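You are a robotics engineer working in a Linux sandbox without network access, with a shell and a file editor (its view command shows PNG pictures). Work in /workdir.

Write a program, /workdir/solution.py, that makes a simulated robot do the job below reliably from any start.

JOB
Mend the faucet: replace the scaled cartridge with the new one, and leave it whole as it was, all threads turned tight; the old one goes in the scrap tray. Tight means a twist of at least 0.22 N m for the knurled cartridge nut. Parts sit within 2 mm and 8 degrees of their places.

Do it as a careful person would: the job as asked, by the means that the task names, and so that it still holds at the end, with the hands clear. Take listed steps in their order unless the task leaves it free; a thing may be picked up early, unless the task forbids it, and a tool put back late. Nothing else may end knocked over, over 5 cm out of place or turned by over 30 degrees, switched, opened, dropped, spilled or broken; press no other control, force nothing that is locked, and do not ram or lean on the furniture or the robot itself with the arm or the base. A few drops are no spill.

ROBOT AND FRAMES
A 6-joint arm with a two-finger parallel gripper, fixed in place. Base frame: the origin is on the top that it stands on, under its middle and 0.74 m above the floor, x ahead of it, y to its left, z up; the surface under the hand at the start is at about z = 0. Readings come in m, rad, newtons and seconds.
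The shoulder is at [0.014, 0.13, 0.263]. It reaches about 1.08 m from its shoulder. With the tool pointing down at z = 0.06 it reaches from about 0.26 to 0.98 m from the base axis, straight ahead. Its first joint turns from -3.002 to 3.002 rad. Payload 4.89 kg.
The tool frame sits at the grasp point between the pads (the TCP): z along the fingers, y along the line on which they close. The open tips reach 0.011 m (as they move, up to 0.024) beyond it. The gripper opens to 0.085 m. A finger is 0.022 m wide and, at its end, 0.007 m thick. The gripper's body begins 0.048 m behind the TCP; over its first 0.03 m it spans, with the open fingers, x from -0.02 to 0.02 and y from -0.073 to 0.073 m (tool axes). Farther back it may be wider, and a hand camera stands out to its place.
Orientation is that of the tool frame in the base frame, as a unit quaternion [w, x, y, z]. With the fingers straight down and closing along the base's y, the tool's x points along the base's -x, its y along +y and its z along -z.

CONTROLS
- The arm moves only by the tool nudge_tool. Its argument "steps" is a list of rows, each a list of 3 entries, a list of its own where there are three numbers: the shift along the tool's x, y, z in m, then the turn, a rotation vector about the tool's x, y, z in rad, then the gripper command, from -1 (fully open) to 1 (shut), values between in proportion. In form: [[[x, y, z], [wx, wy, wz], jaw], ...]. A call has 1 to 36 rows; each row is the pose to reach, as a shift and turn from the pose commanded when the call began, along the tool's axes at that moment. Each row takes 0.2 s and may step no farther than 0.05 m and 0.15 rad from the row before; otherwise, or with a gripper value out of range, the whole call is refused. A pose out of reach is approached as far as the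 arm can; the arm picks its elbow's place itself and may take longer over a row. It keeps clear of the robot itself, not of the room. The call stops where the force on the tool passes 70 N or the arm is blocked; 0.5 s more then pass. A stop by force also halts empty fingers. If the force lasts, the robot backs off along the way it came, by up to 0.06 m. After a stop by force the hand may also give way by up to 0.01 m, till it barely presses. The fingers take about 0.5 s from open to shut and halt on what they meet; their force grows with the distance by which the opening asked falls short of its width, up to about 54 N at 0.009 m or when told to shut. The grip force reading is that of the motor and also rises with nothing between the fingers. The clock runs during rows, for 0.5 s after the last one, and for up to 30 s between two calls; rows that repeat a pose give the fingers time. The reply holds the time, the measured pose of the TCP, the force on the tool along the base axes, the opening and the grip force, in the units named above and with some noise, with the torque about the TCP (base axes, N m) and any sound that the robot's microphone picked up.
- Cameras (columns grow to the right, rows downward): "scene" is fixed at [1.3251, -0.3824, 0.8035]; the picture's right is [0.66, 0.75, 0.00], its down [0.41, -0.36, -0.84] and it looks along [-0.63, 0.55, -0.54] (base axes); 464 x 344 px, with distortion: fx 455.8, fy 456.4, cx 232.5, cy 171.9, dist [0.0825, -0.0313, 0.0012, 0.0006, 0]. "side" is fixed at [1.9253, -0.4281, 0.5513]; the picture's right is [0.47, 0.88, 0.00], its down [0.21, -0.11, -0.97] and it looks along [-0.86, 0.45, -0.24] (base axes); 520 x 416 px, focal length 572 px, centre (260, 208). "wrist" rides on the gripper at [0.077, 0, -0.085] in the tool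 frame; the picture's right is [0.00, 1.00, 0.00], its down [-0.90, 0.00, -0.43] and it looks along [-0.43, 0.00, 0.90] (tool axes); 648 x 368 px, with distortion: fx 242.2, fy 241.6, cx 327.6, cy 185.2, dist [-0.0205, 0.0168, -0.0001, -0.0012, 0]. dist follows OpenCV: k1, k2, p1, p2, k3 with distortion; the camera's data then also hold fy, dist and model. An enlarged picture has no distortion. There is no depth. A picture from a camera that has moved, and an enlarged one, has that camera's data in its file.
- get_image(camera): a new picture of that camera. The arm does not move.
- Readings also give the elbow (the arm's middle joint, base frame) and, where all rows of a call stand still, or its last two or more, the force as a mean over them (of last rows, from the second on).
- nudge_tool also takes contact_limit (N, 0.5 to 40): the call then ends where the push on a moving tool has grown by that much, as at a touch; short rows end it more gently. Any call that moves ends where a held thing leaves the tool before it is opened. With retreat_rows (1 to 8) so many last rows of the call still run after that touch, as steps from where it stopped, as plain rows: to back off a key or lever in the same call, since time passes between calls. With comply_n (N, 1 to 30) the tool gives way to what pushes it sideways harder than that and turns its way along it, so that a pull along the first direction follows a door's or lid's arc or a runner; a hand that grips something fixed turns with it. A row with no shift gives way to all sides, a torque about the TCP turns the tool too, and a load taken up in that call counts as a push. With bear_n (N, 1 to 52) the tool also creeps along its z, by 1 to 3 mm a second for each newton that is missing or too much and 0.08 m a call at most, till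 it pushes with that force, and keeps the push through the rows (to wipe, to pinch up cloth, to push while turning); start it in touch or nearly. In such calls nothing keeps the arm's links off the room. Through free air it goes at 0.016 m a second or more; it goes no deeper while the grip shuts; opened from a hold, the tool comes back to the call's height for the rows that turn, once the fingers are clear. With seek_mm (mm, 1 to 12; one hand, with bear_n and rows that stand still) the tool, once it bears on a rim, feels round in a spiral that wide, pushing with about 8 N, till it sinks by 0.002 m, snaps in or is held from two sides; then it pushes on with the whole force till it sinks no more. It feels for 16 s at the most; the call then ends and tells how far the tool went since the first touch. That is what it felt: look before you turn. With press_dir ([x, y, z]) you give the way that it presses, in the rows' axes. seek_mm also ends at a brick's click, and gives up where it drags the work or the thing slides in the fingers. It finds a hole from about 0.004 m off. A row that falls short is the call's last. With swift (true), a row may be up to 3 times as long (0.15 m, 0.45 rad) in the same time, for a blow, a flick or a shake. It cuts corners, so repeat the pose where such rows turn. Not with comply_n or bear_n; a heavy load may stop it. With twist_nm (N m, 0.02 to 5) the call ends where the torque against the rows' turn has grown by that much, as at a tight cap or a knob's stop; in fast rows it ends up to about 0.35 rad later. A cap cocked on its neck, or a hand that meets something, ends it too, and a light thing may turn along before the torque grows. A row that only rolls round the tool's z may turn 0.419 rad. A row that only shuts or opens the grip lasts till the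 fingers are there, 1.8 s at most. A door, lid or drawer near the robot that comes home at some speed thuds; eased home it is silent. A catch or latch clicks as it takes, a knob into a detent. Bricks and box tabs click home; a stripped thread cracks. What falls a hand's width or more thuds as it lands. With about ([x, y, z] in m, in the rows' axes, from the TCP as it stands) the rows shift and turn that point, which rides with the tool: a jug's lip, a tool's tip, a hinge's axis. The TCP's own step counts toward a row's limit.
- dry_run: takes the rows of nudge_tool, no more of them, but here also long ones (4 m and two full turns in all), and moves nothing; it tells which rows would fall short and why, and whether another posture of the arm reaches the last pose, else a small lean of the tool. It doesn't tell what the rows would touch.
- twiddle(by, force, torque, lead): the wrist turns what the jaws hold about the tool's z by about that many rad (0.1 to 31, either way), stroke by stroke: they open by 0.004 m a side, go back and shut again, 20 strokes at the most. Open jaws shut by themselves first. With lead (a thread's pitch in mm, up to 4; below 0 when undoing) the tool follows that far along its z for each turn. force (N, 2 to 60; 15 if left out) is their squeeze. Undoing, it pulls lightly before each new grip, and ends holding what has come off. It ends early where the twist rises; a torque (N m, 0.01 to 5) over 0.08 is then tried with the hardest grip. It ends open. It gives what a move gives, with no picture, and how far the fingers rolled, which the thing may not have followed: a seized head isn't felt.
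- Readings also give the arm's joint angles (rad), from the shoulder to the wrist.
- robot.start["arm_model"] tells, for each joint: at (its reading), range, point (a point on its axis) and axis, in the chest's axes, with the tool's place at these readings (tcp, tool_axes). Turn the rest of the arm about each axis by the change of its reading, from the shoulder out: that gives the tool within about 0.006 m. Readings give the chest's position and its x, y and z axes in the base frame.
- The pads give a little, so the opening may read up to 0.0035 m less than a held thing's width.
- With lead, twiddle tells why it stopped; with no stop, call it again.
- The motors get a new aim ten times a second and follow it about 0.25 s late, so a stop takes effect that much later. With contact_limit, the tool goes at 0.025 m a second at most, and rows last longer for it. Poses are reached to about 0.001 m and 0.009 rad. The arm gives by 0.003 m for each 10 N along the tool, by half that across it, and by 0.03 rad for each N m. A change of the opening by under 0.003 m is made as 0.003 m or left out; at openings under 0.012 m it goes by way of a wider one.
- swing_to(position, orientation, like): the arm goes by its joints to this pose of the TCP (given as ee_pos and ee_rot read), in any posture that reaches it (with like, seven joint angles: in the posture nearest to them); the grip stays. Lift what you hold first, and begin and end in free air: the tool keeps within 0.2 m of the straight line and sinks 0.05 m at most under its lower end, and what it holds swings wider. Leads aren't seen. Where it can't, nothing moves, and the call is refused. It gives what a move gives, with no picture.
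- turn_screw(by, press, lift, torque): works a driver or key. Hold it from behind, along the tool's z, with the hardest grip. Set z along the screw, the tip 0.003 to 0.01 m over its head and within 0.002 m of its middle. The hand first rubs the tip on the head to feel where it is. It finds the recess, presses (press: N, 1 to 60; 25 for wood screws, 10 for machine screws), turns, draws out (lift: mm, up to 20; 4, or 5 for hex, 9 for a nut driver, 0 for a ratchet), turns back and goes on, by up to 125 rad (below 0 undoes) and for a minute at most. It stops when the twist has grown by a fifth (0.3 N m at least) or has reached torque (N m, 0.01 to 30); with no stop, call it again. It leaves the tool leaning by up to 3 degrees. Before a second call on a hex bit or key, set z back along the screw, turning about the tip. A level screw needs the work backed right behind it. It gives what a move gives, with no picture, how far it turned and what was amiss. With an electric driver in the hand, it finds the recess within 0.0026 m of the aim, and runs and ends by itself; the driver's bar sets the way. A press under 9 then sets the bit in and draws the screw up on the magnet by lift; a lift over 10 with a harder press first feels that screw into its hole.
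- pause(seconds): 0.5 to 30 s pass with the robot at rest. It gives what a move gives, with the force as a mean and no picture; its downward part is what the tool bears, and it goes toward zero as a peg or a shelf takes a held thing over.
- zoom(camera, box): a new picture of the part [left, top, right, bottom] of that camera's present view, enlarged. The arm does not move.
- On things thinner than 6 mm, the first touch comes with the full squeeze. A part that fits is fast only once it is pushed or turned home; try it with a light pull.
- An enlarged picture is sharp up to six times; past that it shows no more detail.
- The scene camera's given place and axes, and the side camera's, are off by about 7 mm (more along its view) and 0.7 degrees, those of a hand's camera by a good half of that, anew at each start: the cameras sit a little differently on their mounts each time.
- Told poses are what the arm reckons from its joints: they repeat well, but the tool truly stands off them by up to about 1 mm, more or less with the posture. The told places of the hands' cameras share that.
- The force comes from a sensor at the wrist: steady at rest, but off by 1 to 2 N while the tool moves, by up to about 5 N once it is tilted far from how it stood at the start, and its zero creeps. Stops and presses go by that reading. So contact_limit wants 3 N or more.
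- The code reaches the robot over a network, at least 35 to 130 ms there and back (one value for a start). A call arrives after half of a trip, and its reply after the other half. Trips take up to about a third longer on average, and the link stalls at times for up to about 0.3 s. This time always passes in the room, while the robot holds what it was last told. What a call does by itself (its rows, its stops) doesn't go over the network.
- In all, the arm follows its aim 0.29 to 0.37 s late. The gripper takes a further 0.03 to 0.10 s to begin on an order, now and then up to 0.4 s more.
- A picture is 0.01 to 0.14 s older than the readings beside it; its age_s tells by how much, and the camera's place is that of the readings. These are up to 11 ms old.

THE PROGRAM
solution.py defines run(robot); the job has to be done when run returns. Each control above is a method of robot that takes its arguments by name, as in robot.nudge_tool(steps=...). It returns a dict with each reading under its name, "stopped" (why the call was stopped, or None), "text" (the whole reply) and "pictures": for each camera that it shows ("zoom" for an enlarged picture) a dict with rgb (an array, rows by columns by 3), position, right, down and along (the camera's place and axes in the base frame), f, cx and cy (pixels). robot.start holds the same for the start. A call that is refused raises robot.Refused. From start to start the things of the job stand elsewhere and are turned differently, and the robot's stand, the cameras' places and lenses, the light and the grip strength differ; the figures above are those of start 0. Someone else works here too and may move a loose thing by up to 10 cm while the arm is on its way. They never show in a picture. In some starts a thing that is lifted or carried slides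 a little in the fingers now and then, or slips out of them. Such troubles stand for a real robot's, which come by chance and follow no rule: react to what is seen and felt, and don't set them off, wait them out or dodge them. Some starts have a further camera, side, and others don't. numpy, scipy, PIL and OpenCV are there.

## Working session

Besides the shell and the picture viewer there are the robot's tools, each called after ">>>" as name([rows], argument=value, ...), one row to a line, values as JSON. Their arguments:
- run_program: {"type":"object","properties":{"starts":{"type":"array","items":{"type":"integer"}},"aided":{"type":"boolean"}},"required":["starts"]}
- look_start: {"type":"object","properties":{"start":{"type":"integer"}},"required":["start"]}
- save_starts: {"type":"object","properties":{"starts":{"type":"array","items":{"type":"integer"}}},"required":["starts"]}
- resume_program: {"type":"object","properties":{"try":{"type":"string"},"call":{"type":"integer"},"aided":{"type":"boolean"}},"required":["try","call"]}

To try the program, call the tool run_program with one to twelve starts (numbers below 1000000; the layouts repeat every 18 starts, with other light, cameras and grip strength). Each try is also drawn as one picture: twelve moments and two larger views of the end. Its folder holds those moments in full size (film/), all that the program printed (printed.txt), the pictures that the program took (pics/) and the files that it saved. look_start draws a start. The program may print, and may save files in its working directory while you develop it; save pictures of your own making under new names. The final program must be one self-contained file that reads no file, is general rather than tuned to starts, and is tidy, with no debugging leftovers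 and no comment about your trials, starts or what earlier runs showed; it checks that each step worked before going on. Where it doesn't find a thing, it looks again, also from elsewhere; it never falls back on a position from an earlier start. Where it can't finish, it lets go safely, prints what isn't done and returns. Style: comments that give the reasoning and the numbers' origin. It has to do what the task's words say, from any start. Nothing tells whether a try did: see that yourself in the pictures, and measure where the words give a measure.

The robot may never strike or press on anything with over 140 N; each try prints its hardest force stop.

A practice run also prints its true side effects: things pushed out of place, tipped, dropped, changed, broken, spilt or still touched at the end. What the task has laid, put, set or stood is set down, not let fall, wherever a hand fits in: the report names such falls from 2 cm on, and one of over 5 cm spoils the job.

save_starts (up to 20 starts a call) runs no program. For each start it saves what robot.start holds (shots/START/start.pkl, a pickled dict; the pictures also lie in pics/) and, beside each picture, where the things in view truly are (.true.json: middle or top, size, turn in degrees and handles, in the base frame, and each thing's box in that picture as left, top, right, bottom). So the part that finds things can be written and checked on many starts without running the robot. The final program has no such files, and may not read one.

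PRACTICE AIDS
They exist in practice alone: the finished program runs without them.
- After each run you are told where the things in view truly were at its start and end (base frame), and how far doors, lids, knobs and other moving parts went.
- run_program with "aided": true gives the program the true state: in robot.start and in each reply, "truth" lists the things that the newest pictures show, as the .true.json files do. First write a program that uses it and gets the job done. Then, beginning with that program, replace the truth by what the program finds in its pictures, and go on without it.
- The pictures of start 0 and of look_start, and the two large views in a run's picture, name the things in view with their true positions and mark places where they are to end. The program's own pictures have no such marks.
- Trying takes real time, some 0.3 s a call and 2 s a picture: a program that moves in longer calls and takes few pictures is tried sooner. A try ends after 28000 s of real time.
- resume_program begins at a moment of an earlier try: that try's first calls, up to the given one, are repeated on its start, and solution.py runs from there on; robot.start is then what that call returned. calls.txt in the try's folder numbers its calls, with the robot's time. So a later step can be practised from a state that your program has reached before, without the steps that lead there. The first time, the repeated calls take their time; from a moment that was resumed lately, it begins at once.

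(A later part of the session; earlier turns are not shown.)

```bash
cd /workdir && sed -n 261,520p src/g_job.py; cat src/z_dev.py src/y_drop.py; cat tools/sum2.py tools/ed.py
```

```text
        """Stands a lying part up with a leaning hand. Where that has no room, or a quarter turn isn't enough,
        it first lays the part flat at a free place."""
        arm, bench, seen = self.arm, self.bench, self.bench.places.pop(part)
        room = bench.gauge(part, bench.floor(part.middle(seen)))
        waist = seen(part.waist * UP)
        azimuths = np.arange(12) * np.pi / 6 if seen.tilt > 165 * DEG else [heading(seen.R[:, 2])]
        frames = [turn(z=azimuth) @ turn(y=seen.tilt) for azimuth in azimuths]
        poses = [Pose(waist - part.waist * R[:, 2], R) for R in frames]
        plans = []
        for goal, bonus in ((0, 0.03), (np.pi / 2, 0)):
            for azimuth, lean in itertools.product((0, np.pi), np.arange(-150, 151, 5) * DEG):
                grip = side_grip(part, azimuth, lean, (seen.tilt, goal))
                if grip and (part.resting(goal) * grip.inverse()).R[2, 0] > -np.sin(42 * DEG):
                    for pose in poses:
                        tool = pose * grip.inverse()
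                        merit = min(room(arm.balls(tool, part.span)), 0.02) if arm.suits(tool) else -1
                        if goal or merit > 5 * MM:
                            plans.append((merit + bonus - 0.002 * tool.R[2, 2], pose, grip, goal))
        pose, grip, goal = self.best_in_reach(plans)
        arm.opening = part.span
        self.close_on(part, pose, grip, (2 * part.radius, 2 * part.radius + 3 * MM))
        next_grips = [side_grip(part, np.pi, -40 * DEG, (goal, 0))] if goal else []
        place = self.free_place(part, part.resting(goal), [grip] + next_grips)
        self.set_down(place)
        bench.places[part] = self.lookout.examine(part, part.middle(place)) or self.lookout.search(part)

    def pick(self, part):
        """Grips a standing part from a side that also suits its seat."""
        arm, bench, pose = self.arm, self.bench, self.bench.places.pop(part)
        room = bench.gauge(part, pose.p[2])
        _, grip = self.best_in_reach((self.merit(room, part, pose, [grip])
                                      - 0.1 * (not arm.suits(bench.seat(part) * grip.inverse())), pose, grip)
                                     for grip in upright_grips(part))
        arm.opening = part.opening
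        arm.travel(pose * grip.inverse() + 0.05 * UP)
        seen = self.lookout.confirm(part, pose)
        if not seen:
            raise Setback(f"the {part.name} isn't where it was")
        self.close_on(part, seen, grip, (part.width, part.width))

    def unscrew(self):
        """Full sweeps of the wrist, following the 1.5 mm pitch, until a light pull meets no thread."""
        arm = self.arm
        for _ in range(8):
            arm.grip(NUT.opening)
            arm.roll(WRIST_RANGE)
            zero = arm.force[2]
            arm.grip(0)
            arm.lift(1 * MM)
            arm.roll(-WRIST_RANGE)
            arm.lift(3 * MM)
            if arm.force[2] > zero - 3 and arm.lift(12 * MM, 2 * MM, contact_limit=8):
                return
            arm.lift(-3 * MM)
        self.release()
        raise Setback("the nut doesn't come off")

    def take_off(self, part, pose, grip):
        arm = self.arm
        self.close_on(part, pose, grip, (part.width, part.width))
        if part is NUT:
            self.unscrew()
        else:
            # Slowly, so that the part pops off before the faucet would lift.
            arm.lift(12 * MM, 3 * MM)

    def seat_grip(self, part):
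        """The grip on a seated part that needs the least turn of the wrist; the nut is taken near the wrist's stop."""
        arm, seat = self.arm, self.bench.seat(part)
        angle = WRIST_RANGE if part is NUT else arm.wrist
        return min((grip for grip in upright_grips(part) if arm.suits(seat * grip.inverse())),
                   key=lambda grip: abs(arm.posture(seat * grip.inverse())[0] - angle))

    def take(self, part):
        """Ends with the part upright in the fingers, wherever it was."""
        arm, bench = self.arm, self.bench
        if self.held is part:
            return
        if part not in bench.places:
            grip, arm.opening = self.seat_grip(part), part.opening
            pose = self.lookout.on_faucet(part, (bench.seat(part) * grip.inverse()).azimuth)
            if pose:
                self.take_off(part, Pose(at(bench.faucet.p, pose.p[2]), bench.faucet.R), grip)
                return
            bench.places[part] = self.lookout.search(part)
        for _ in range(4):
            if bench.places[part].tilt < 12 * DEG:
                self.pick(part)
                return
            self.tip(part)
        raise Setback(f"the {part.name} won't stand")

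    def remove(self, part):
        self.take(part)
        self.park()

    def scrap(self):
        self.take(OLD)
        bench = self.bench
        self.lookout.sight_tray(self.arm.aim.azimuth)
        room = bench.gauge(OLD, TRAY_RIM)
        poses = spun(Pose(at(bench.tray.p, TRAY_FLOOR), bench.tray.R), np.arange(12) * np.pi / 6)
        self.stand(self.best_in_reach((self.merit(room, OLD, pose, [self.grip]), pose, self.grip) for pose in poses)[0])

    def offer(self, part):
        """Brings the part down on its seat, making up for any slide in the fingers, and gives the tool's pose there."""
        arm, bench, lookout = self.arm, self.bench, self.lookout
        for _ in range(4):
            self.take(part)
            # A nut has no front, and its first stroke begins at the wrist's far end.
            spins = [0] if part is not NUT else np.arange(24) * np.pi / 12
            seat = min(spun(bench.seat(part), spins), key=lambda p: abs(arm.posture(p * self.grip.inverse())[0] + 2.2))
            spin = seat.azimuth - bench.faucet.azimuth
            # From here the faucet shows beside the held part.
            view = lookout.sight_faucet((seat * self.grip.inverse()).azimuth, back=0.03, aside=0.045)
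            bench.faucet, _ = polish([view], faucet_shape(under(part)), bench.faucet, ON_FLOOR)
            grip = lookout.in_hand(part, self.grip)
            tool = grip and spun(bench.seat(part), [spin])[0] * grip.inverse()
            # A part that has slid far up would let the fingertips land first.
            if grip and arm.suits(tool) and grip.p[2] > part.hold - 5 * MM and grip.tilt > 172 * DEG:
                break
            self.park()
        else:
            raise Setback(f"the {part.name} doesn't stay straight in the fingers")
        self.grip, arm.sounds = grip, ""
        arm.travel(Pose(at(tool.p, CARRY), tool.R))
        bottom, play = tool.p[2] - 5 * MM, 6 * MM
        arm.lower(bottom, 5)
        if arm.tool.p[2] > tool.p[2] + play:
            arm.lower(bottom, 12)
        if arm.tool.p[2] > tool.p[2] + play:
            arm.rows([arm.aim] * 2, bear_n=10, seek_mm=3)
            arm.aim = arm.tool
            arm.lower(bottom, 5)
        if arm.tool.p[2] > tool.p[2] + play:
            raise Setback(f"the {part.name} catches on the way in")

    def press(self, most):
        """Pushes down until the part snaps in. The arm gives 3 mm for 10 N, so each step adds about 6 N."""
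        for _ in range(most // 4):
            if "snap" in self.arm.sounds or self.arm.force[2] > most:
                break
            self.arm.lift(-2 * MM)
        return "snap" in self.arm.sounds

    def push_home(self, part):
        """The pads slide from about 25 N on; what needs more is pressed with the fingertips."""
        arm = self.arm
        home = self.press(20)
        self.release()
        if not home:
            top = self.bench.seat(part)(part.height * UP)
            above = Pose(top + (finger_reach(0.022) + 0.02) * UP, down(arm.aim.azimuth))
            arm.travel(above)
            arm.grip(0.022)
            arm.lower(above.p[2] - 0.025, 5)
            self.press(50)

    def tighten(self):
        """Screws the nut down, each stroke with a fresh, centred grip and a light push along the thread."""
        arm, turned = self.arm, 0.0
        height = arm.tool.p[2] - self.grip.p[2] + NUT.hold
        self.release()
        arm.travel(Pose(at(self.bench.faucet.p, height), down(arm.aim.azimuth)))
        for _ in range(8):
            arm.grip(NUT.opening)
            arm.roll(-2.15)
            zero = arm.torque[2]
            arm.grip(0)
            arm.lift((-1 if turned else -2) * MM)
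            # One call per stroke, in slow rows: the stop then comes before the faucet itself would turn (1 N m).
            free = arm.roll(2.1, 0.12, twist_nm=0.25)
            turned += arm.wrist + 2.15
            if not free:
                break
        # The goal is well over the 0.22 N m asked for, as the reading is noisy by 0.05 N m.
        twist = 0.0
        while not free and twist < 0.36 and arm.wrist < WRIST_RANGE - 0.05:
            arm.roll(arm.wrist + 0.04, 0.02)
            twist = arm.twist() - zero
        tight = twist > 0.3
        arm.grip(NUT.opening)
        # The thread takes three turns; a nut that is fast much sooner is cocked.
        if not tight or turned < 3 * np.pi:
            raise Setback("the nut didn't run down tight")

    def fit(self, part):
        arm, bench = self.arm, self.bench
        self.offer(part)
        if part is NUT:
            self.tighten()
        elif part is NEW:
            self.release()
        else:
            self.push_home(part)
        for swing in (0, np.pi / 2, np.pi):
            pose = self.lookout.on_faucet(part, arm.aim.azimuth + swing)
            if pose and np.linalg.norm(pose.p - bench.seat(part).p) < 1.5 * MM:
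                return
        raise Setback(f"the {part.name} isn't seated")

    def check_scrap(self):
        """Sees that the old cartridge is in the tray, and puts it there if it isn't."""
        bench, lookout = self.bench, self.lookout
        lookout.sight_tray(self.arm.aim.azimuth)
        last = bench.places.pop(OLD, bench.tray)
        bench.places[OLD] = lookout.examine(OLD, OLD.middle(last)) or lookout.search(OLD)
        if not covers(bench.tray, TRAY_SIZE, OLD.middle(bench.places[OLD]), 0.01):
            self.scrap()

    def recover(self):
        """Frees the hand after a setback; a part that is still held is put on the board."""
        arm = self.arm
        if self.held and arm.gap < self.held.width - 4 * MM:
            self.held = None
        if not self.held:
            arm.grip(min(arm.gap + 0.012, FULL_OPENING))
        arm.rise()
        if self.held:
            self.park()

    def persist(self, step, attempts=6):
        for attempt in range(attempts):
            try:
                if attempt:
                    self.recover()
                step()
                return True
            except Setback as setback:
                print(f"Setback: {setback}")
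                if isinstance(setback, Slipped):
                    self.held = None
        return False


def run(robot):
    job = Job(robot)
    steps = [("find the faucet, the tray and the new cartridge", job.lookout.survey),
             ("take the lever off", lambda: job.remove(LEVER)),
             ("take the sleeve off", lambda: job.remove(SLEEVE)),
             ("unscrew the nut", lambda: job.remove(NUT)),
             ("put the scaled cartridge in the scrap tray", job.scrap),
             ("put the new cartridge in", lambda: job.fit(NEW)),
             ("screw the nut tight", lambda: job.fit(NUT)),
             ("put the sleeve back", lambda: job.fit(SLEEVE)),
             ("put the lever back", lambda: job.fit(LEVER)),
             ("check the scrap tray", job.check_scrap)]
    while steps and job.persist(steps[0][1]):
        steps.pop(0)
    job.persist(job.recover)
    job.arm.rise(CLEAR)
    print("Not done: " + "; ".join(name for name, _ in steps) if steps else "The faucet is mended.")


# ======== development hooks
import pickle, time, traceback
DEV = dict(n=0, truth={}, log=open('log.txt', 'w'), t=0, save=True, fault=None)
def L(*a): print(f"[{DEV['t']:.0f}]", *a, file=DEV['log'], flush=True)
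def f1(v, k=1000, n=1): return '(' + ' '.join(f'{x*k:.{n}f}' for x in v) + ')'
def fp(p): return 'None' if p is None else f'{f1(p.p)} az={p.azimuth/DEG:.1f} tilt={p.tilt/DEG:.1f}'
NAMES = {LEVER: 'mixer faucet lever', SLEEVE: 'faucet sleeve', NUT: 'knurled cartridge nut', OLD: 'scaled cartridge', NEW: 'new cartridge'}
def tp(part):
    t = DEV['truth'].get(NAMES[part])
    if not t: return None, 'no truth'
    a = np.radians(t['yaw'] - 90); c = np.array(t['centre'])
    if t['tilt'] > 8: return None, f"TRUE mid={f1(c)} yaw={t['yaw']} tilt={t['tilt']}"
    off = .0285 * unit(a) if part is LEVER else .0015 * unit(a + np.pi / 2) if part in (OLD, NEW) else 0 * c
    return Pose(c - off - UP * t['size'][2] / 2, turn(z=a)), f"truetilt={t['tilt']}"
def err(part, pose):
    q, s = tp(part)
    if pose is None: return f'None TRUE {fp(q)} {s}'
    if q is None: return f'{fp(pose)} mid={f1(part.middle(pose))} {s}'
    return f'{fp(pose)} ERR {f1(pose.p-q.p)} {wrap(pose.azimuth-q.azimuth)/DEG:.1f} {s}'
class Spy:
    def __init__(s, r): s.r, s.start, s.Refused = r, r.start, r.Refused
    def __getattr__(s, name):
        def call(**k):
            r = getattr(s.r, name)(**k); DEV['t'] = r.get('time_s', DEV['t'])
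            if r.get('pictures') and name != 'nudge_tool':
                t = r.get('truth') or []
                DEV['truth'] = {x['name']: x for x in (t['things'] if isinstance(t, dict) else t)}
                DEV['pic'] = list(r['pictures'].values())[0]
            DEV['last'] = r
            if name == 'dry_run' and 'every row' not in r['text']: L('  DRY', len(k['steps']), r['text'][:400].replace('\n', ' | '))
            return r
        return call
def hook(cls, name, after=None, before=None):
    f = getattr(cls, name) if cls else globals()[name]
    def g(*a, **k):
        if before: before(*a, **k)
        try: r = f(*a, **k)
        except Setback as e:
            if not getattr(e, 'told', 0): L('!! SETBACK in', name, e); e.told = 1
            raise
        if after: after(r, *a, **k)
        return r
    setattr(cls, name, g) if cls else globals().__setitem__(name, g)
def _read(r, a, reply):
    if not hasattr(a, 'aim'): return
    ex = [l[:150] for l in reply['text'].split('\n') if not l.startswith(('time_s','ee_','ft_','finger_gap','grip_force','joint angles','elbow','chest','joints allow','mean force'))]
    ex = ['TOUCH' if 'changed by as much' in l else l for l in ex]
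    L(f"    p={f1(a.tool.p)} az={a.tool.azimuth/DEG:.0f} ln={180-a.tool.tilt/DEG:.0f} q7={a.wrist:.2f} F={f1(a.force,1)} T={f1(a.torque,1,2)} gap={a.gap*1e3:.1f}", *ex)
hook(Arm, 'read', _read)
def _view(v, a, *x):
    DEV['n'] += 1; L('  pic', DEV['n'])
    if DEV['save']:
        pickle.dump(dict(pic=DEV['pic'], seat=(a.lens.seat.p, a.lens.seat.R), mount=(a.mount.p, a.mount.R), gap=a.gap, truth=DEV['truth']), open(f"v{DEV['n']:03d}.pkl", 'wb'))
hook(Arm, 'look', _view); hook(Arm, 'zoom', _view)
hook(None, 'find_standing', lambda r, views, shape, pose, reach, *a: DEV.get('quiet') or L(f'  standing {r[1]:.2f} moved {f1(r[0].p-pose.p)} {wrap(r[0].azimuth-pose.azimuth)/DEG:.1f}'))
hook(None, 'polish', lambda r, views, shape, pose, *a: DEV.update(pol=(r, pose)))
hook(None, 'find_anyhow', lambda r, views, part, *a: L(f'  anyhow {r[1]:.2f} {fp(r[0])}'))
hook(None, 'find_resting', lambda r, *a: L(f'  RESTING {r[1]:.2f}'))
hook(Arm, 'twist', lambda r, a: L(f'  TWIST {r:.2f}'))
hook(Arm, 'rows', None, lambda a, *x, **k: 'seek_mm' in k and L('SEEK'))
hook(None, 'find_tray', lambda r, *a: L(f'  tray {r[0]:.2f} {fp(r[1])}', DEV['truth'].get('mixer scrap', {}).get('top')))
hook(None, 'find_plate', lambda r, *a: L(f'  plate {r[0]:.2f} {fp(r[1])}'))
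hook(None, 'propose', lambda r, v, part, *a: L('  propose', part.name, [f'{s:.2f}{f1(part.middle(p)[:2],n=0)}' for s, p in r[:6]]))
hook(None, 'calibrate', lambda r, *a: (DEV.update(quiet=0), L(f'CAL {r[2]:.2f} mount {f1(r[0].p)} faucet {fp(r[1])}')), lambda *a: DEV.update(quiet=1))
def _hand(r, view, part, grip):
    L(f'HAND {part.name} {r[1]:.2f} slide {f1(r[0].p-grip.p)} rot {f1(rotvec(r[0].R@grip.R.T),1/DEG)}', err(part, view.tool * r[0]).split('tilt=', 1)[1])
    L(f"  faucet polish {DEV['pol'][0][1]:.2f} moved {f1(DEV['pol'][0][0].p-DEV['pol'][1].p)}")
hook(None, 'find_in_hand', _hand)
hook(Lookout, 'examine', lambda r, s, part, p: L('EXAMINE', part.name, f1(p), '->', err(part, r)))
hook(Lookout, 'confirm', lambda r, s, part, p: L('CONFIRM', part.name, err(part, r)))
hook(Lookout, 'on_faucet', lambda r, s, part, az: L('ONFAUCET', part.name, f"{DEV['pol'][0][1]:.2f} off seat {f1(DEV['pol'][0][0].p-s.bench.seat(part).p)}", err(part, r)))
hook(Job, 'free_place', lambda r, s, part, rest, grips: L('PLACE', part.name, fp(r), f'{s.merit(s.bench.gauge(part,BOARD_TOP),part,r,grips)*1e3:.0f}'))
for _n in ('remove', 'scrap', 'fit', 'tip', 'pick', 'take_off', 'park', 'tighten', 'push_home', 'check_scrap', 'recover'):
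    hook(Job, _n, None, lambda s, *a, _n=_n: L('==', _n, *[x.name for x in a if isinstance(x, Part)]))
hook(Lookout, 'search', None, lambda s, p: L('== search', p.name))
_run = run
def run(robot):
    try: _run(Spy(robot))
    except Exception: L(traceback.format_exc()); print(traceback.format_exc()[-600:])


# fault injection: open the fingers on the way, once for each part
import random
_cross = Arm.travel
JOB = []
_init = Job.__init__
def _i(s, r): _init(s, r); JOB.append(s); random.seed(int(r.start['pictures']['wrist']['rgb'].sum()))
Job.__init__ = _i
DROPS = {LEVER: 1, SLEEVE: 1, NUT: 1, OLD: 1, NEW: 1}
def _t(a, goal):
    j = JOB[0]
    if j.held and DROPS[j.held] and apart(a.aim.p, goal.p) > .06 and goal.tilt > 178 * DEG:
        poses = a.route(goal)
        if poses:
            ks = [k for k, p in enumerate(poses) if p.p[2] > .19]
            moving = [k for k in ks[1:] if apart(poses[k].p, poses[k - 1].p) > .005] or ks
            k = random.choice(moving); DROPS[j.held] -= 1
            st = a.steps(poses[:min(36, k + 3)])
            for x in st[max(0, min(k, 35) - 2):]: x[2] = -.8
            a.read(a.robot.nudge_tool(steps=st)); a.aim = a.tool; a.opening = .07; a.read(a.robot.pause(seconds=2)); a.aim = a.tool
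            L('DROPPED', j.held.name); raise Slipped('dropped on purpose')
    return _cross(a, goal)
Arm.travel = _t
import sys,re,glob
for d in sorted(glob.glob(f'/workdir/runs/{sys.argv[1]}_start*'),key=lambda d:int(d.split('start')[1])):
    t=open(d+'/log.txt').read(); g=lambda p:re.findall(p,t)
    mn=lambda x:f'{min(map(float,x)):.2f}' if x else '-'
    conf=g(r'standing (\S+) moved.*\n.*CONFIRM \D+ \('); plate=g(r'standing (\S+) moved.*\n(?:.*pic.*\n.*HAND|.*ONFAUCET)')
    onf=g(r'ONFAUCET \D+ (\d\.\d+) off seat \(.*?\) \('); hand=g(r'HAND (\D+) (\S+) slide \((.*?)\) rot \((.*?)\).*ERR \((.*?)\)')
    tw=re.findall(r'TWIST (.*)',t)
    print(d.split('/')[-1],'cal',g(r'CAL (\S+)'),'conf',mn(conf),'plate',mn(plate),'onf',mn(onf),'hand',mn([h[1] for h in hand]),'ex',g(r'RESTING (\S+)'),'tw',tw[-1:] )
    for h in hand:
        e=[float(x) for x in h[4].split()]; s=[float(x) for x in h[2].split()]
        if max(map(abs,e))>1.5 or abs(s[2])>.1: print('    ',h)
    for l in t.split('\n'):
        if re.search('SETBACK|DROPPED|Traceback|Error|== (search|tip)|EXAMINE.*None|SEEK',l): print('    ',l[:170])
def sub(p,a,b):
    s=open(p).read(); assert s.count(a)==1,(p,a,s.count(a)); open(p,'w').write(s.replace(a,b))
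def cut(p,a,b,new):
    s=open(p).read(); i=s.index(a); j=s.index(b,i); open(p,'w').write(s[:i]+new+s[j:])
G,P,V,F,A,B,J,D=['/workdir/src/'+x+'.py' for x in 'a_geom b_parts c_view d_find e_arm f_bench g_job z_dev'.split()]
```

```bash
cd /workdir && python tools/sum2.py 020; for s in 1 12; do echo "--- start $s"; awk '/== tighten/{f=1} f{print} /ONFAUCET/{if(f) exit}' runs/020_start$s/log.txt | sed -E 's/ az=[-0-9]+ ln=[-0-9]+//' | cut -c1-150 | awk 'NR>14' | head -70; done
```

```text
020_start1 cal ['0.58'] conf 0.77 plate 0.85 onf 0.68 hand 0.73 ex ['0.85', '0.81', '0.86'] tw ['0.46']
     ('new cartridge', '0.81', '1.3 0.0 0.7', '-0.1 -0.1 -0.1', '-0.2 0.0 -0.5')
     ('cartridge nut', '0.90', '0.7 -0.2 0.3', '0.0 -0.2 0.0', '-0.7 -0.6 -0.1')
     ('lever', '0.77', '0.7 -0.1 0.4', '-0.2 2.1 4.6', '-0.4 0.4 0.4')
     [438] !! SETBACK in rows the part slipped out of the fingers
     [442] == search lever
     [513] !! SETBACK in rows the part slipped out of the fingers
     [534] SEEK
020_start2 cal ['0.55'] conf 0.72 plate 0.74 onf 0.72 hand 0.80 ex ['0.68', '0.60'] tw ['0.59']
     ('new cartridge', '0.80', '-0.7 -0.2 0.8', '-0.2 2.9 -3.9', '0.1 -0.5 -0.7')
     ('lever', '0.83', '-0.4 -0.1 0.8', '0.1 -0.0 0.1', '0.7 -1.1 0.0')
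     [454] SEEK
020_start8 cal ['0.57'] conf 0.80 plate 0.68 onf 0.49 hand 0.79 ex ['0.79', '0.83'] tw ['0.42']
     ('sleeve', '0.82', '1.3 0.3 -0.5', '0.1 0.4 -0.0', '-0.1 1.1 -0.3')
     ('sleeve', '0.81', '1.4 0.3 -1.3', '0.0 0.4 -0.0', '0.3 0.7 0.4')
     [456] !! SETBACK in rows the part slipped out of the fingers
020_start12 cal ['0.52'] conf 0.75 plate 0.66 onf 0.73 hand 0.77 ex ['0.82', '0.70'] tw ['0.35']
     ('new cartridge', '0.77', '-1.0 1.2 0.4', '0.1 0.9 -0.9', '-0.6 -0.1 -1.2')
     ('cartridge nut', '0.83', '-0.7 0.8 -0.6', '0.0 -0.4 0.0', '-0.7 -0.5 0.6')
     ('lever', '0.85', '-0.7 0.8 0.3', '-0.0 -0.1 -0.2', '-0.3 -0.0 0.0')
     [625] SEEK
020_start15 cal ['0.56'] conf 0.76 plate 0.77 onf 0.63 hand 0.72 ex ['0.82', '0.72'] tw ['0.43']
     [425] SEEK
020_start17 cal ['0.63'] conf 0.75 plate 0.75 onf 0.65 hand 0.74 ex ['0.74', '0.69', '0.82', '0.78'] tw ['0.45']
     [197] == tip new cartridge
     [237] == tip new cartridge
     [452] SEEK
--- start 1
[294]     p=(469.8 240.5 119.3) q7=-2.15 F=(-0.4 0.0 -0.1) T=(-0.01 -0.04 0.00) gap=52.8
[296]     p=(470.6 240.7 120.1) q7=-2.15 F=(0.8 3.2 1.7) T=(-0.03 0.02 -0.02) gap=39.1
[297]     p=(470.6 240.7 120.1) q7=-2.15 F=(0.8 3.1 1.9) T=(-0.02 0.00 -0.03) gap=39.1
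[305]     p=(470.6 239.5 118.7) q7=2.10 F=(2.8 -1.1 2.7) T=(0.05 0.04 0.04) gap=39.1
[306]     p=(470.6 239.5 118.7) q7=2.10 F=(-0.1 -0.4 -0.2) T=(0.05 -0.01 0.01) gap=52.8
[309]     p=(470.2 239.9 117.8) q7=-2.15 F=(0.3 -0.3 0.3) T=(0.04 0.07 -0.01) gap=52.8
[310]     p=(470.7 240.4 118.3) q7=-2.15 F=(1.7 3.1 -0.3) T=(0.05 0.06 -0.01) gap=39.5
[311]     p=(470.7 240.4 118.3) q7=-2.15 F=(1.3 3.0 2.0) T=(-0.01 0.11 -0.03) gap=39.5
[319]     p=(470.7 239.9 117.3) q7=2.10 F=(0.4 -0.2 0.6) T=(0.03 0.01 0.04) gap=39.5
[320]     p=(470.7 239.9 117.2) q7=2.10 F=(0.1 0.0 0.3) T=(0.00 0.01 0.01) gap=53.2
[323]     p=(470.2 240.3 117.0) q7=-2.15 F=(-0.1 -0.6 0.5) T=(0.09 -0.01 0.01) gap=53.2
[325]     p=(470.4 240.4 117.0) q7=-2.15 F=(1.4 3.4 0.0) T=(-0.01 0.00 0.00) gap=40.1
[326]     p=(470.5 240.4 117.0) q7=-2.15 F=(-0.5 -0.4 2.9) T=(0.07 0.02 0.00) gap=40.1
[330]     p=(469.7 239.6 116.5) q7=-0.18 F=(-2.7 -3.8 0.5) T=(0.03 -0.05 -0.09) gap=39.1 stopped in row 19: the torque grew by the amount asked; the c
[332]     p=(469.8 239.6 116.5) q7=-0.15 F=(-4.0 -1.1 2.6) T=(-0.05 0.27 0.16) gap=39.1
[333]     p=(469.8 239.7 116.5) q7=-0.14 F=(-4.9 -1.6 2.4) T=(-0.08 0.11 0.13) gap=39.1
[334]     p=(469.8 239.7 116.5) q7=-0.14 F=(-4.4 -1.3 1.8) T=(-0.04 0.09 0.13) gap=39.1
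[335]     p=(469.8 239.7 116.5) q7=-0.14 F=(-4.5 -1.3 1.7) T=(-0.03 0.05 0.13) gap=39.1
[336]     p=(469.8 239.7 116.5) q7=-0.14 F=(-3.8 -1.2 1.6) T=(-0.10 0.03 0.11) gap=39.1
[337]     p=(469.9 239.7 116.5) q7=-0.14 F=(-3.6 -1.9 2.1) T=(-0.15 0.18 0.08) gap=39.1
[337]   TWIST 0.13
[339]     p=(469.9 239.8 116.5) q7=-0.11 F=(-1.5 -3.9 -0.5) T=(0.60 0.36 -0.10) gap=38.8
[340]     p=(469.9 239.8 116.5) q7=-0.11 F=(-4.1 -0.7 1.1) T=(0.25 0.39 0.17) gap=38.8
[341]     p=(469.9 239.8 116.5) q7=-0.11 F=(-5.0 -0.4 2.1) T=(-0.23 0.08 0.21) gap=38.8
[342]     p=(469.9 239.8 116.5) q7=-0.11 F=(-2.6 -3.8 -0.5) T=(0.52 0.20 -0.18) gap=38.8
[343]     p=(470.0 239.8 116.5) q7=-0.11 F=(-5.0 0.0 2.0) T=(-0.26 0.09 0.21) gap=38.8
[344]     p=(470.0 239.9 116.5) q7=-0.11 F=(-1.3 -3.0 -0.4) T=(0.76 0.46 -0.11) gap=38.8
[344]   TWIST 0.17
[346]     p=(470.1 239.9 116.4) q7=-0.07 F=(-5.0 -0.2 0.3) T=(-0.13 -0.17 0.31) gap=38.8
[347]     p=(470.1 239.9 116.4) q7=-0.07 F=(-5.7 -1.5 2.3) T=(-0.56 -0.16 0.20) gap=38.8
[348]     p=(470.2 239.9 116.4) q7=-0.07 F=(-4.1 0.2 1.1) T=(-0.36 0.10 0.27) gap=38.8
[349]     p=(470.2 239.9 116.4) q7=-0.07 F=(-4.8 0.8 0.6) T=(-0.50 -0.03 0.25) gap=38.8
[350]     p=(470.3 240.2 116.5) q7=-0.07 F=(-4.9 0.3 1.4) T=(-0.66 -0.07 0.23) gap=38.8
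[351]     p=(470.3 240.2 116.5) q7=-0.07 F=(-4.0 0.3 0.6) T=(-0.60 -0.01 0.24) gap=38.8
[351]   TWIST 0.24
[352]     p=(470.3 240.2 116.4) q7=-0.04 F=(-2.9 -0.7 0.1) T=(0.04 0.00 0.00) gap=38.8
[354]     p=(470.3 240.2 116.4) q7=-0.03 F=(-4.2 2.9 0.2) T=(0.27 0.26 0.22) gap=38.8
[355]     p=(470.4 240.2 116.4) q7=-0.02 F=(-4.0 2.4 1.0) T=(0.49 0.30 -0.08) gap=38.8
[356]     p=(470.4 240.1 116.4) q7=-0.02 F=(-4.3 1.6 1.2) T=(-0.71 0.00 0.20) gap=38.8
[357]     p=(470.4 240.2 116.4) q7=-0.02 F=(-3.3 -1.0 0.5) T=(0.25 0.07 -0.19) gap=38.8
[358]     p=(470.5 240.1 116.4) q7=-0.02 F=(-3.0 2.7 -0.3) T=(0.27 0.21 0.11) gap=38.8
[358]   TWIST 0.11
[360]     p=(470.5 240.1 116.3) q7=0.00 F=(-1.1 0.9 0.3) T=(-0.57 0.01 0.49) gap=38.8
[361]     p=(470.5 240.1 116.3) q7=0.01 F=(-1.2 1.5 1.0) T=(-0.77 -0.10 0.40) gap=38.8
[362]     p=(470.5 240.1 116.2) q7=0.01 F=(0.7 1.1 -0.4) T=(-0.45 0.11 0.42) gap=38.8
[363]     p=(470.5 240.1 116.2) q7=0.01 F=(-0.6 -0.1 0.5) T=(-0.71 -0.08 0.20) gap=38.8
[364]     p=(470.5 240.1 116.2) q7=0.01 F=(-1.0 -0.8 0.5) T=(-0.53 -0.14 0.05) gap=38.8
[365]     p=(470.5 240.1 116.1) q7=0.01 F=(-0.6 -2.5 0.5) T=(0.45 -0.04 -0.28) gap=38.8
[365]   TWIST 0.20
[366]     p=(470.5 240.0 116.2) q7=0.04 F=(1.7 2.3 -0.7) T=(0.00 -0.03 0.47) gap=38.8
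[368]     p=(470.5 240.0 116.2) q7=0.05 F=(2.6 1.6 -1.9) T=(0.17 0.04 0.25) gap=38.8
[369]     p=(470.5 240.0 116.2) q7=0.05 F=(2.7 2.5 -1.6) T=(0.03 0.09 0.20) gap=38.8
[370]     p=(470.5 240.0 116.2) q7=0.05 F=(2.7 0.9 -0.7) T=(0.44 0.23 -0.02) gap=38.8
[371]     p=(470.6 240.0 116.2) q7=0.05 F=(2.1 1.5 -0.2) T=(0.37 0.25 -0.08) gap=38.8
[372]     p=(470.6 240.0 116.2) q7=0.05 F=(2.0 1.4 -0.4) T=(0.38 0.25 -0.11) gap=38.8
[372]   TWIST -0.02
[373]     p=(470.6 240.1 116.2) q7=0.08 F=(-3.8 -5.7 1.2) T=(-0.16 -0.21 0.62) gap=38.8
[375]     p=(470.5 240.2 116.2) q7=0.08 F=(0.6 0.0 -1.6) T=(-0.41 0.01 0.32) gap=38.8
[376]     p=(470.5 240.3 116.2) q7=0.09 F=(-0.3 -1.2 -0.6) T=(-0.12 0.06 0.28) gap=38.8
[377]     p=(470.6 240.3 116.2) q7=0.09 F=(0.0 -0.5 -0.5) T=(-0.27 0.09 0.27) gap=38.8
[378]     p=(470.6 240.4 116.2) q7=0.09 F=(0.4 -0.2 -0.6) T=(-0.30 0.29 0.23) gap=38.8
[379]     p=(470.6 240.4 116.2) q7=0.09 F=(0.0 -0.8 -0.7) T=(0.43 0.01 0.19) gap=38.8
[379]   TWIST 0.27
[380]     p=(470.6 240.4 116.2) q7=0.12 F=(-1.1 -0.3 0.7) T=(-0.75 0.11 0.50) gap=38.8
[382]     p=(470.7 240.3 116.3) q7=0.13 F=(-0.2 -4.4 -0.4) T=(0.58 -0.12 0.10) gap=38.8
[383]     p=(470.7 240.3 116.3) q7=0.13 F=(1.1 0.6 -0.7) T=(-0.48 0.03 0.49) gap=38.8
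[384]     p=(470.7 240.3 116.3) q7=0.13 F=(0.5 0.5 -0.3) T=(-0.43 -0.12 0.51) gap=38.8
[385]     p=(470.7 240.3 116.3) q7=0.13 F=(1.0 0.6 -0.7) T=(-0.47 -0.07 0.46) gap=38.8
[386]     p=(470.7 240.3 116.3) q7=0.13 F=(3.1 1.2 -1.5) T=(0.03 0.04 0.31) gap=38.8
[386]   TWIST 0.46
--- start 12
[296]     p=(292.5 -509.5 119.1) q7=-2.15 F=(-0.1 0.8 -0.6) T=(-0.12 -0.03 0.00) gap=53.3
[298]     p=(292.8 -509.9 119.4) q7=-2.15 F=(3.2 0.9 -0.1) T=(-0.07 -0.02 -0.03) gap=39.6
[299]     p=(292.8 -509.9 119.4) q7=-2.15 F=(3.3 1.9 2.2) T=(-0.08 0.01 -0.04) gap=39.6
[307]     p=(292.0 -511.1 118.4) q7=2.09 F=(-2.6 -0.5 0.2) T=(-0.02 -0.02 0.03) gap=39.1
[308]     p=(293.3 -510.5 118.5) q7=2.10 F=(-0.2 0.4 -0.2) T=(-0.06 -0.04 -0.01) gap=53.3
[311]     p=(293.4 -510.4 118.1) q7=-2.15 F=(-0.5 0.3 -0.6) T=(-0.05 -0.08 -0.01) gap=53.3
[313]     p=(293.1 -510.2 118.3) q7=-2.15 F=(-0.5 -0.1 -0.3) T=(0.00 -0.05 -0.04) gap=39.6
[314]     p=(293.1 -510.3 118.3) q7=-2.15 F=(0.0 1.1 2.0) T=(0.01 -0.05 -0.02) gap=39.6
[322]     p=(292.0 -510.5 117.2) q7=2.10 F=(-3.0 -1.0 0.1) T=(-0.10 -0.11 0.03) gap=39.1
[324]     p=(293.1 -510.4 117.2) q7=2.10 F=(-0.2 0.0 -0.1) T=(0.00 -0.03 -0.01) gap=53.3
[326]     p=(292.8 -510.5 117.9) q7=-2.15 F=(-0.6 0.9 -0.4) T=(-0.12 -0.09 -0.01) gap=53.3
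[328]     p=(292.5 -510.4 118.0) q7=-2.15 F=(-0.8 1.2 2.3) T=(-0.06 -0.05 -0.03) gap=39.6
[329]     p=(292.5 -510.4 118.0) q7=-2.15 F=(-0.8 1.5 2.2) T=(-0.10 -0.05 -0.03) gap=39.6
[334]     p=(292.1 -510.7 117.3) q7=0.10 F=(0.4 -0.4 -0.7) T=(-0.10 -0.29 -0.32) gap=38.9 stopped in row 21: the torque grew by the amount asked; the 
[336]     p=(292.1 -510.7 117.3) q7=0.11 F=(-0.4 0.2 0.1) T=(-0.05 0.31 0.37) gap=38.9
[337]     p=(292.1 -510.7 117.3) q7=0.12 F=(0.3 0.1 -0.1) T=(-0.05 0.48 0.26) gap=38.9
[338]     p=(292.1 -510.7 117.2) q7=0.12 F=(-0.2 2.0 0.5) T=(-0.08 -0.40 0.01) gap=38.9
[339]     p=(292.1 -510.7 117.2) q7=0.12 F=(0.9 -0.5 -0.5) T=(-0.14 0.44 0.16) gap=38.9
[340]     p=(292.1 -510.7 117.2) q7=0.12 F=(0.7 2.0 0.3) T=(-0.19 -0.30 0.07) gap=38.9
[341]     p=(292.1 -510.7 117.2) q7=0.12 F=(1.1 -0.3 -0.1) T=(-0.11 0.51 0.15) gap=38.9
[341]   TWIST 0.15
[342]     p=(292.1 -510.7 117.2) q7=0.15 F=(0.8 -0.4 -0.3) T=(-0.18 0.26 0.48) gap=38.9
[343]     p=(292.1 -510.7 117.2) q7=0.15 F=(-0.5 0.1 -0.1) T=(0.09 0.25 0.16) gap=38.9
[345]     p=(292.1 -510.7 117.2) q7=0.16 F=(1.5 0.0 -0.3) T=(-0.18 0.23 0.33) gap=38.9
[346]     p=(292.1 -510.7 117.2) q7=0.16 F=(-0.8 2.0 1.2) T=(0.01 -0.24 0.04) gap=38.9
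[347]     p=(292.1 -510.6 117.2) q7=0.16 F=(-0.7 0.1 -0.2) T=(0.06 -0.30 0.05) gap=38.9
[348]     p=(292.1 -510.6 117.2) q7=0.16 F=(0.2 -0.6 -0.1) T=(0.00 0.34 0.15) gap=38.9
[348]   TWIST 0.15
[349]     p=(292.1 -510.7 117.1) q7=0.19 F=(-0.9 0.4 0.4) T=(-0.01 0.21 0.48) gap=38.9
[350]     p=(292.1 -510.6 117.1) q7=0.19 F=(-0.9 0.5 0.1) T=(0.06 0.14 0.28) gap=38.9
[351]     p=(292.1 -510.6 117.1) q7=0.20 F=(-0.2 0.2 -0.2) T=(0.01 0.40 0.28) gap=38.9
[352]     p=(292.1 -510.6 117.1) q7=0.20 F=(-1.3 2.0 1.9) T=(0.09 -0.22 0.07) gap=38.9
[354]     p=(292.1 -510.6 117.1) q7=0.20 F=(-1.9 2.1 2.1) T=(0.08 -0.23 0.04) gap=38.9
[355]     p=(292.1 -510.6 117.1) q7=0.20 F=(-1.0 1.8 1.5) T=(-0.06 0.12 0.10) gap=38.9
[355]   TWIST 0.10
[356]     p=(292.1 -510.6 117.1) q7=0.23 F=(-0.9 1.0 0.4) T=(-0.11 -0.10 0.58) gap=39.1
[357]     p=(292.1 -510.6 117.1) q7=0.24 F=(-0.6 1.5 1.2) T=(-0.10 0.00 0.39) gap=39.1
[358]     p=(292.1 -510.6 117.1) q7=0.24 F=(-0.5 1.2 0.4) T=(-0.34 -0.21 0.24) gap=39.1
[359]     p=(292.1 -510.6 117.1) q7=0.24 F=(0.3 -0.3 0.1) T=(-0.38 0.05 0.26) gap=39.1
[360]     p=(292.1 -510.6 117.1) q7=0.24 F=(0.5 0.0 0.3) T=(-0.33 -0.02 0.29) gap=39.1
[362]     p=(292.1 -510.6 117.1) q7=0.24 F=(0.3 -0.8 0.1) T=(-0.32 0.02 0.29) gap=39.1
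[362]   TWIST 0.29
[363]     p=(292.1 -510.6 117.1) q7=0.26 F=(-0.8 0.6 -0.4) T=(-0.15 -0.08 0.73) gap=39.1
[364]     p=(292.1 -510.6 117.1) q7=0.27 F=(-0.4 0.0 0.1) T=(0.07 0.06 0.52) gap=39.1
[365]     p=(292.1 -510.6 117.1) q7=0.28 F=(-0.5 -0.4 -0.1) T=(0.06 0.01 0.39) gap=39.1
[366]     p=(292.1 -510.6 117.1) q7=0.28 F=(-1.2 1.6 2.0) T=(0.17 -0.07 0.22) gap=39.1
[367]     p=(292.1 -510.6 117.1) q7=0.28 F=(-0.1 -0.7 -0.1) T=(-0.08 0.04 0.24) gap=39.1
[368]     p=(292.1 -510.6 117.1) q7=0.28 F=(-1.8 2.6 1.9) T=(-0.23 -0.49 0.07) gap=39.1
[368]   TWIST 0.24
[370]     p=(292.1 -510.6 117.1) q7=0.30 F=(-1.1 0.3 0.4) T=(-0.08 -0.03 0.81) gap=39.1
[371]     p=(292.1 -510.6 117.1) q7=0.31 F=(-0.5 0.2 0.3) T=(-0.19 -0.13 0.55) gap=39.1
[372]     p=(292.1 -510.6 117.1) q7=0.31 F=(-0.8 0.5 0.0) T=(-0.24 -0.22 0.37) gap=39.1
[373]     p=(292.1 -510.6 117.1) q7=0.32 F=(-1.2 1.3 1.6) T=(0.07 -0.10 0.24) gap=39.1
[374]     p=(292.1 -510.6 117.1) q7=0.32 F=(-0.2 -0.4 -0.4) T=(-0.14 -0.02 0.29) gap=39.1
[375]     p=(292.1 -510.6 117.0) q7=0.32 F=(0.1 -0.4 0.1) T=(0.03 0.22 0.29) gap=39.1
[375]   TWIST 0.29
[376]     p=(292.1 -510.6 117.0) q7=0.34 F=(-0.8 0.3 0.0) T=(-0.11 -0.11 0.66) gap=39.1
[377]     p=(292.1 -510.6 117.0) q7=0.35 F=(-0.9 1.0 -0.2) T=(-0.21 -0.13 0.43) gap=39.1
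[378]     p=(292.1 -510.6 117.0) q7=0.35 F=(-1.0 1.2 1.9) T=(0.10 0.08 0.24) gap=39.1
[380]     p=(292.1 -510.6 117.0) q7=0.35 F=(-1.1 1.5 1.6) T=(0.11 -0.04 0.20) gap=39.1
[381]     p=(292.1 -510.6 117.0) q7=0.35 F=(-0.3 -0.6 0.0) T=(0.03 0.15 0.31) gap=39.1
[382]     p=(292.1 -510.6 117.0) q7=0.35 F=(-0.2 -0.2 -0.2) T=(0.05 0.21 0.28) gap=39.1
[382]   TWIST 0.28
[383]     p=(292.1 -510.6 117.0) q7=0.39 F=(-0.7 0.1 0.0) T=(-0.01 -0.02 0.59) gap=39.6
[384]     p=(292.1 -510.6 117.0) q7=0.39 F=(-0.7 0.1 0.6) T=(0.12 0.06 0.39) gap=39.6
[385]     p=(292.1 -510.6 117.0) q7=0.39 F=(-0.1 -0.8 -0.2) T=(-0.17 -0.02 0.37) gap=39.6
[386]     p=(292.1 -510.6 117.0) q7=0.40 F=(-0.6 1.4 0.0) T=(-0.24 -0.34 0.24) gap=39.6
[387]     p=(292.1 -510.6 117.0) q7=0.40 F=(-0.2 0.3 0.7) T=(0.13 0.27 0.15) gap=39.6
[388]     p=(292.1 -510.6 117.0) q7=0.40 F=(-0.2 -0.5 -0.1) T=(-0.18 -0.03 0.25) gap=39.6
[388]   TWIST 0.25
```

```bash
cd /workdir && grep -l twiddle src/*.py old/* 2>/dev/null; grep -l twiddle runs/*/calls.txt | head; ls runs | tr '\n' ' '; ls runs/020_start12 | grep -v pkl; grep -n "" runs/020_start12/calls.txt | sed -n '1,5p' | cut -c1-200
```

```text
runs/006_start1/calls.txt
runs/007_start1/calls.txt
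002_start1 003_start17 004_start1 005_start1 006_start1 007_start1 008_start17 008_start35 008_start53 009_start1 010_start1 011_start1 013_start0 014_start10 014_start12 014_start14 014_start15 014_start2 014_start3 014_start4 014_start5 014_start6 014_start7 014_start8 014_start9 015_start0 016_start0 016_start17 017_start17 018_start1 018_start12 018_start17 018_start20 018_start27 018_start4 019_start1 020_start1 020_start12 020_start15 020_start17 020_start2 020_start8 calls.txt
film
film.png
log.txt
pics
printed.txt
solution.py
1:1 0.1 s get_image
2:2 0.4 s dry_run
3:3 0.5 s dry_run
4:4 3.5 s nudge_tool
5:5 3.5 s get_image
```

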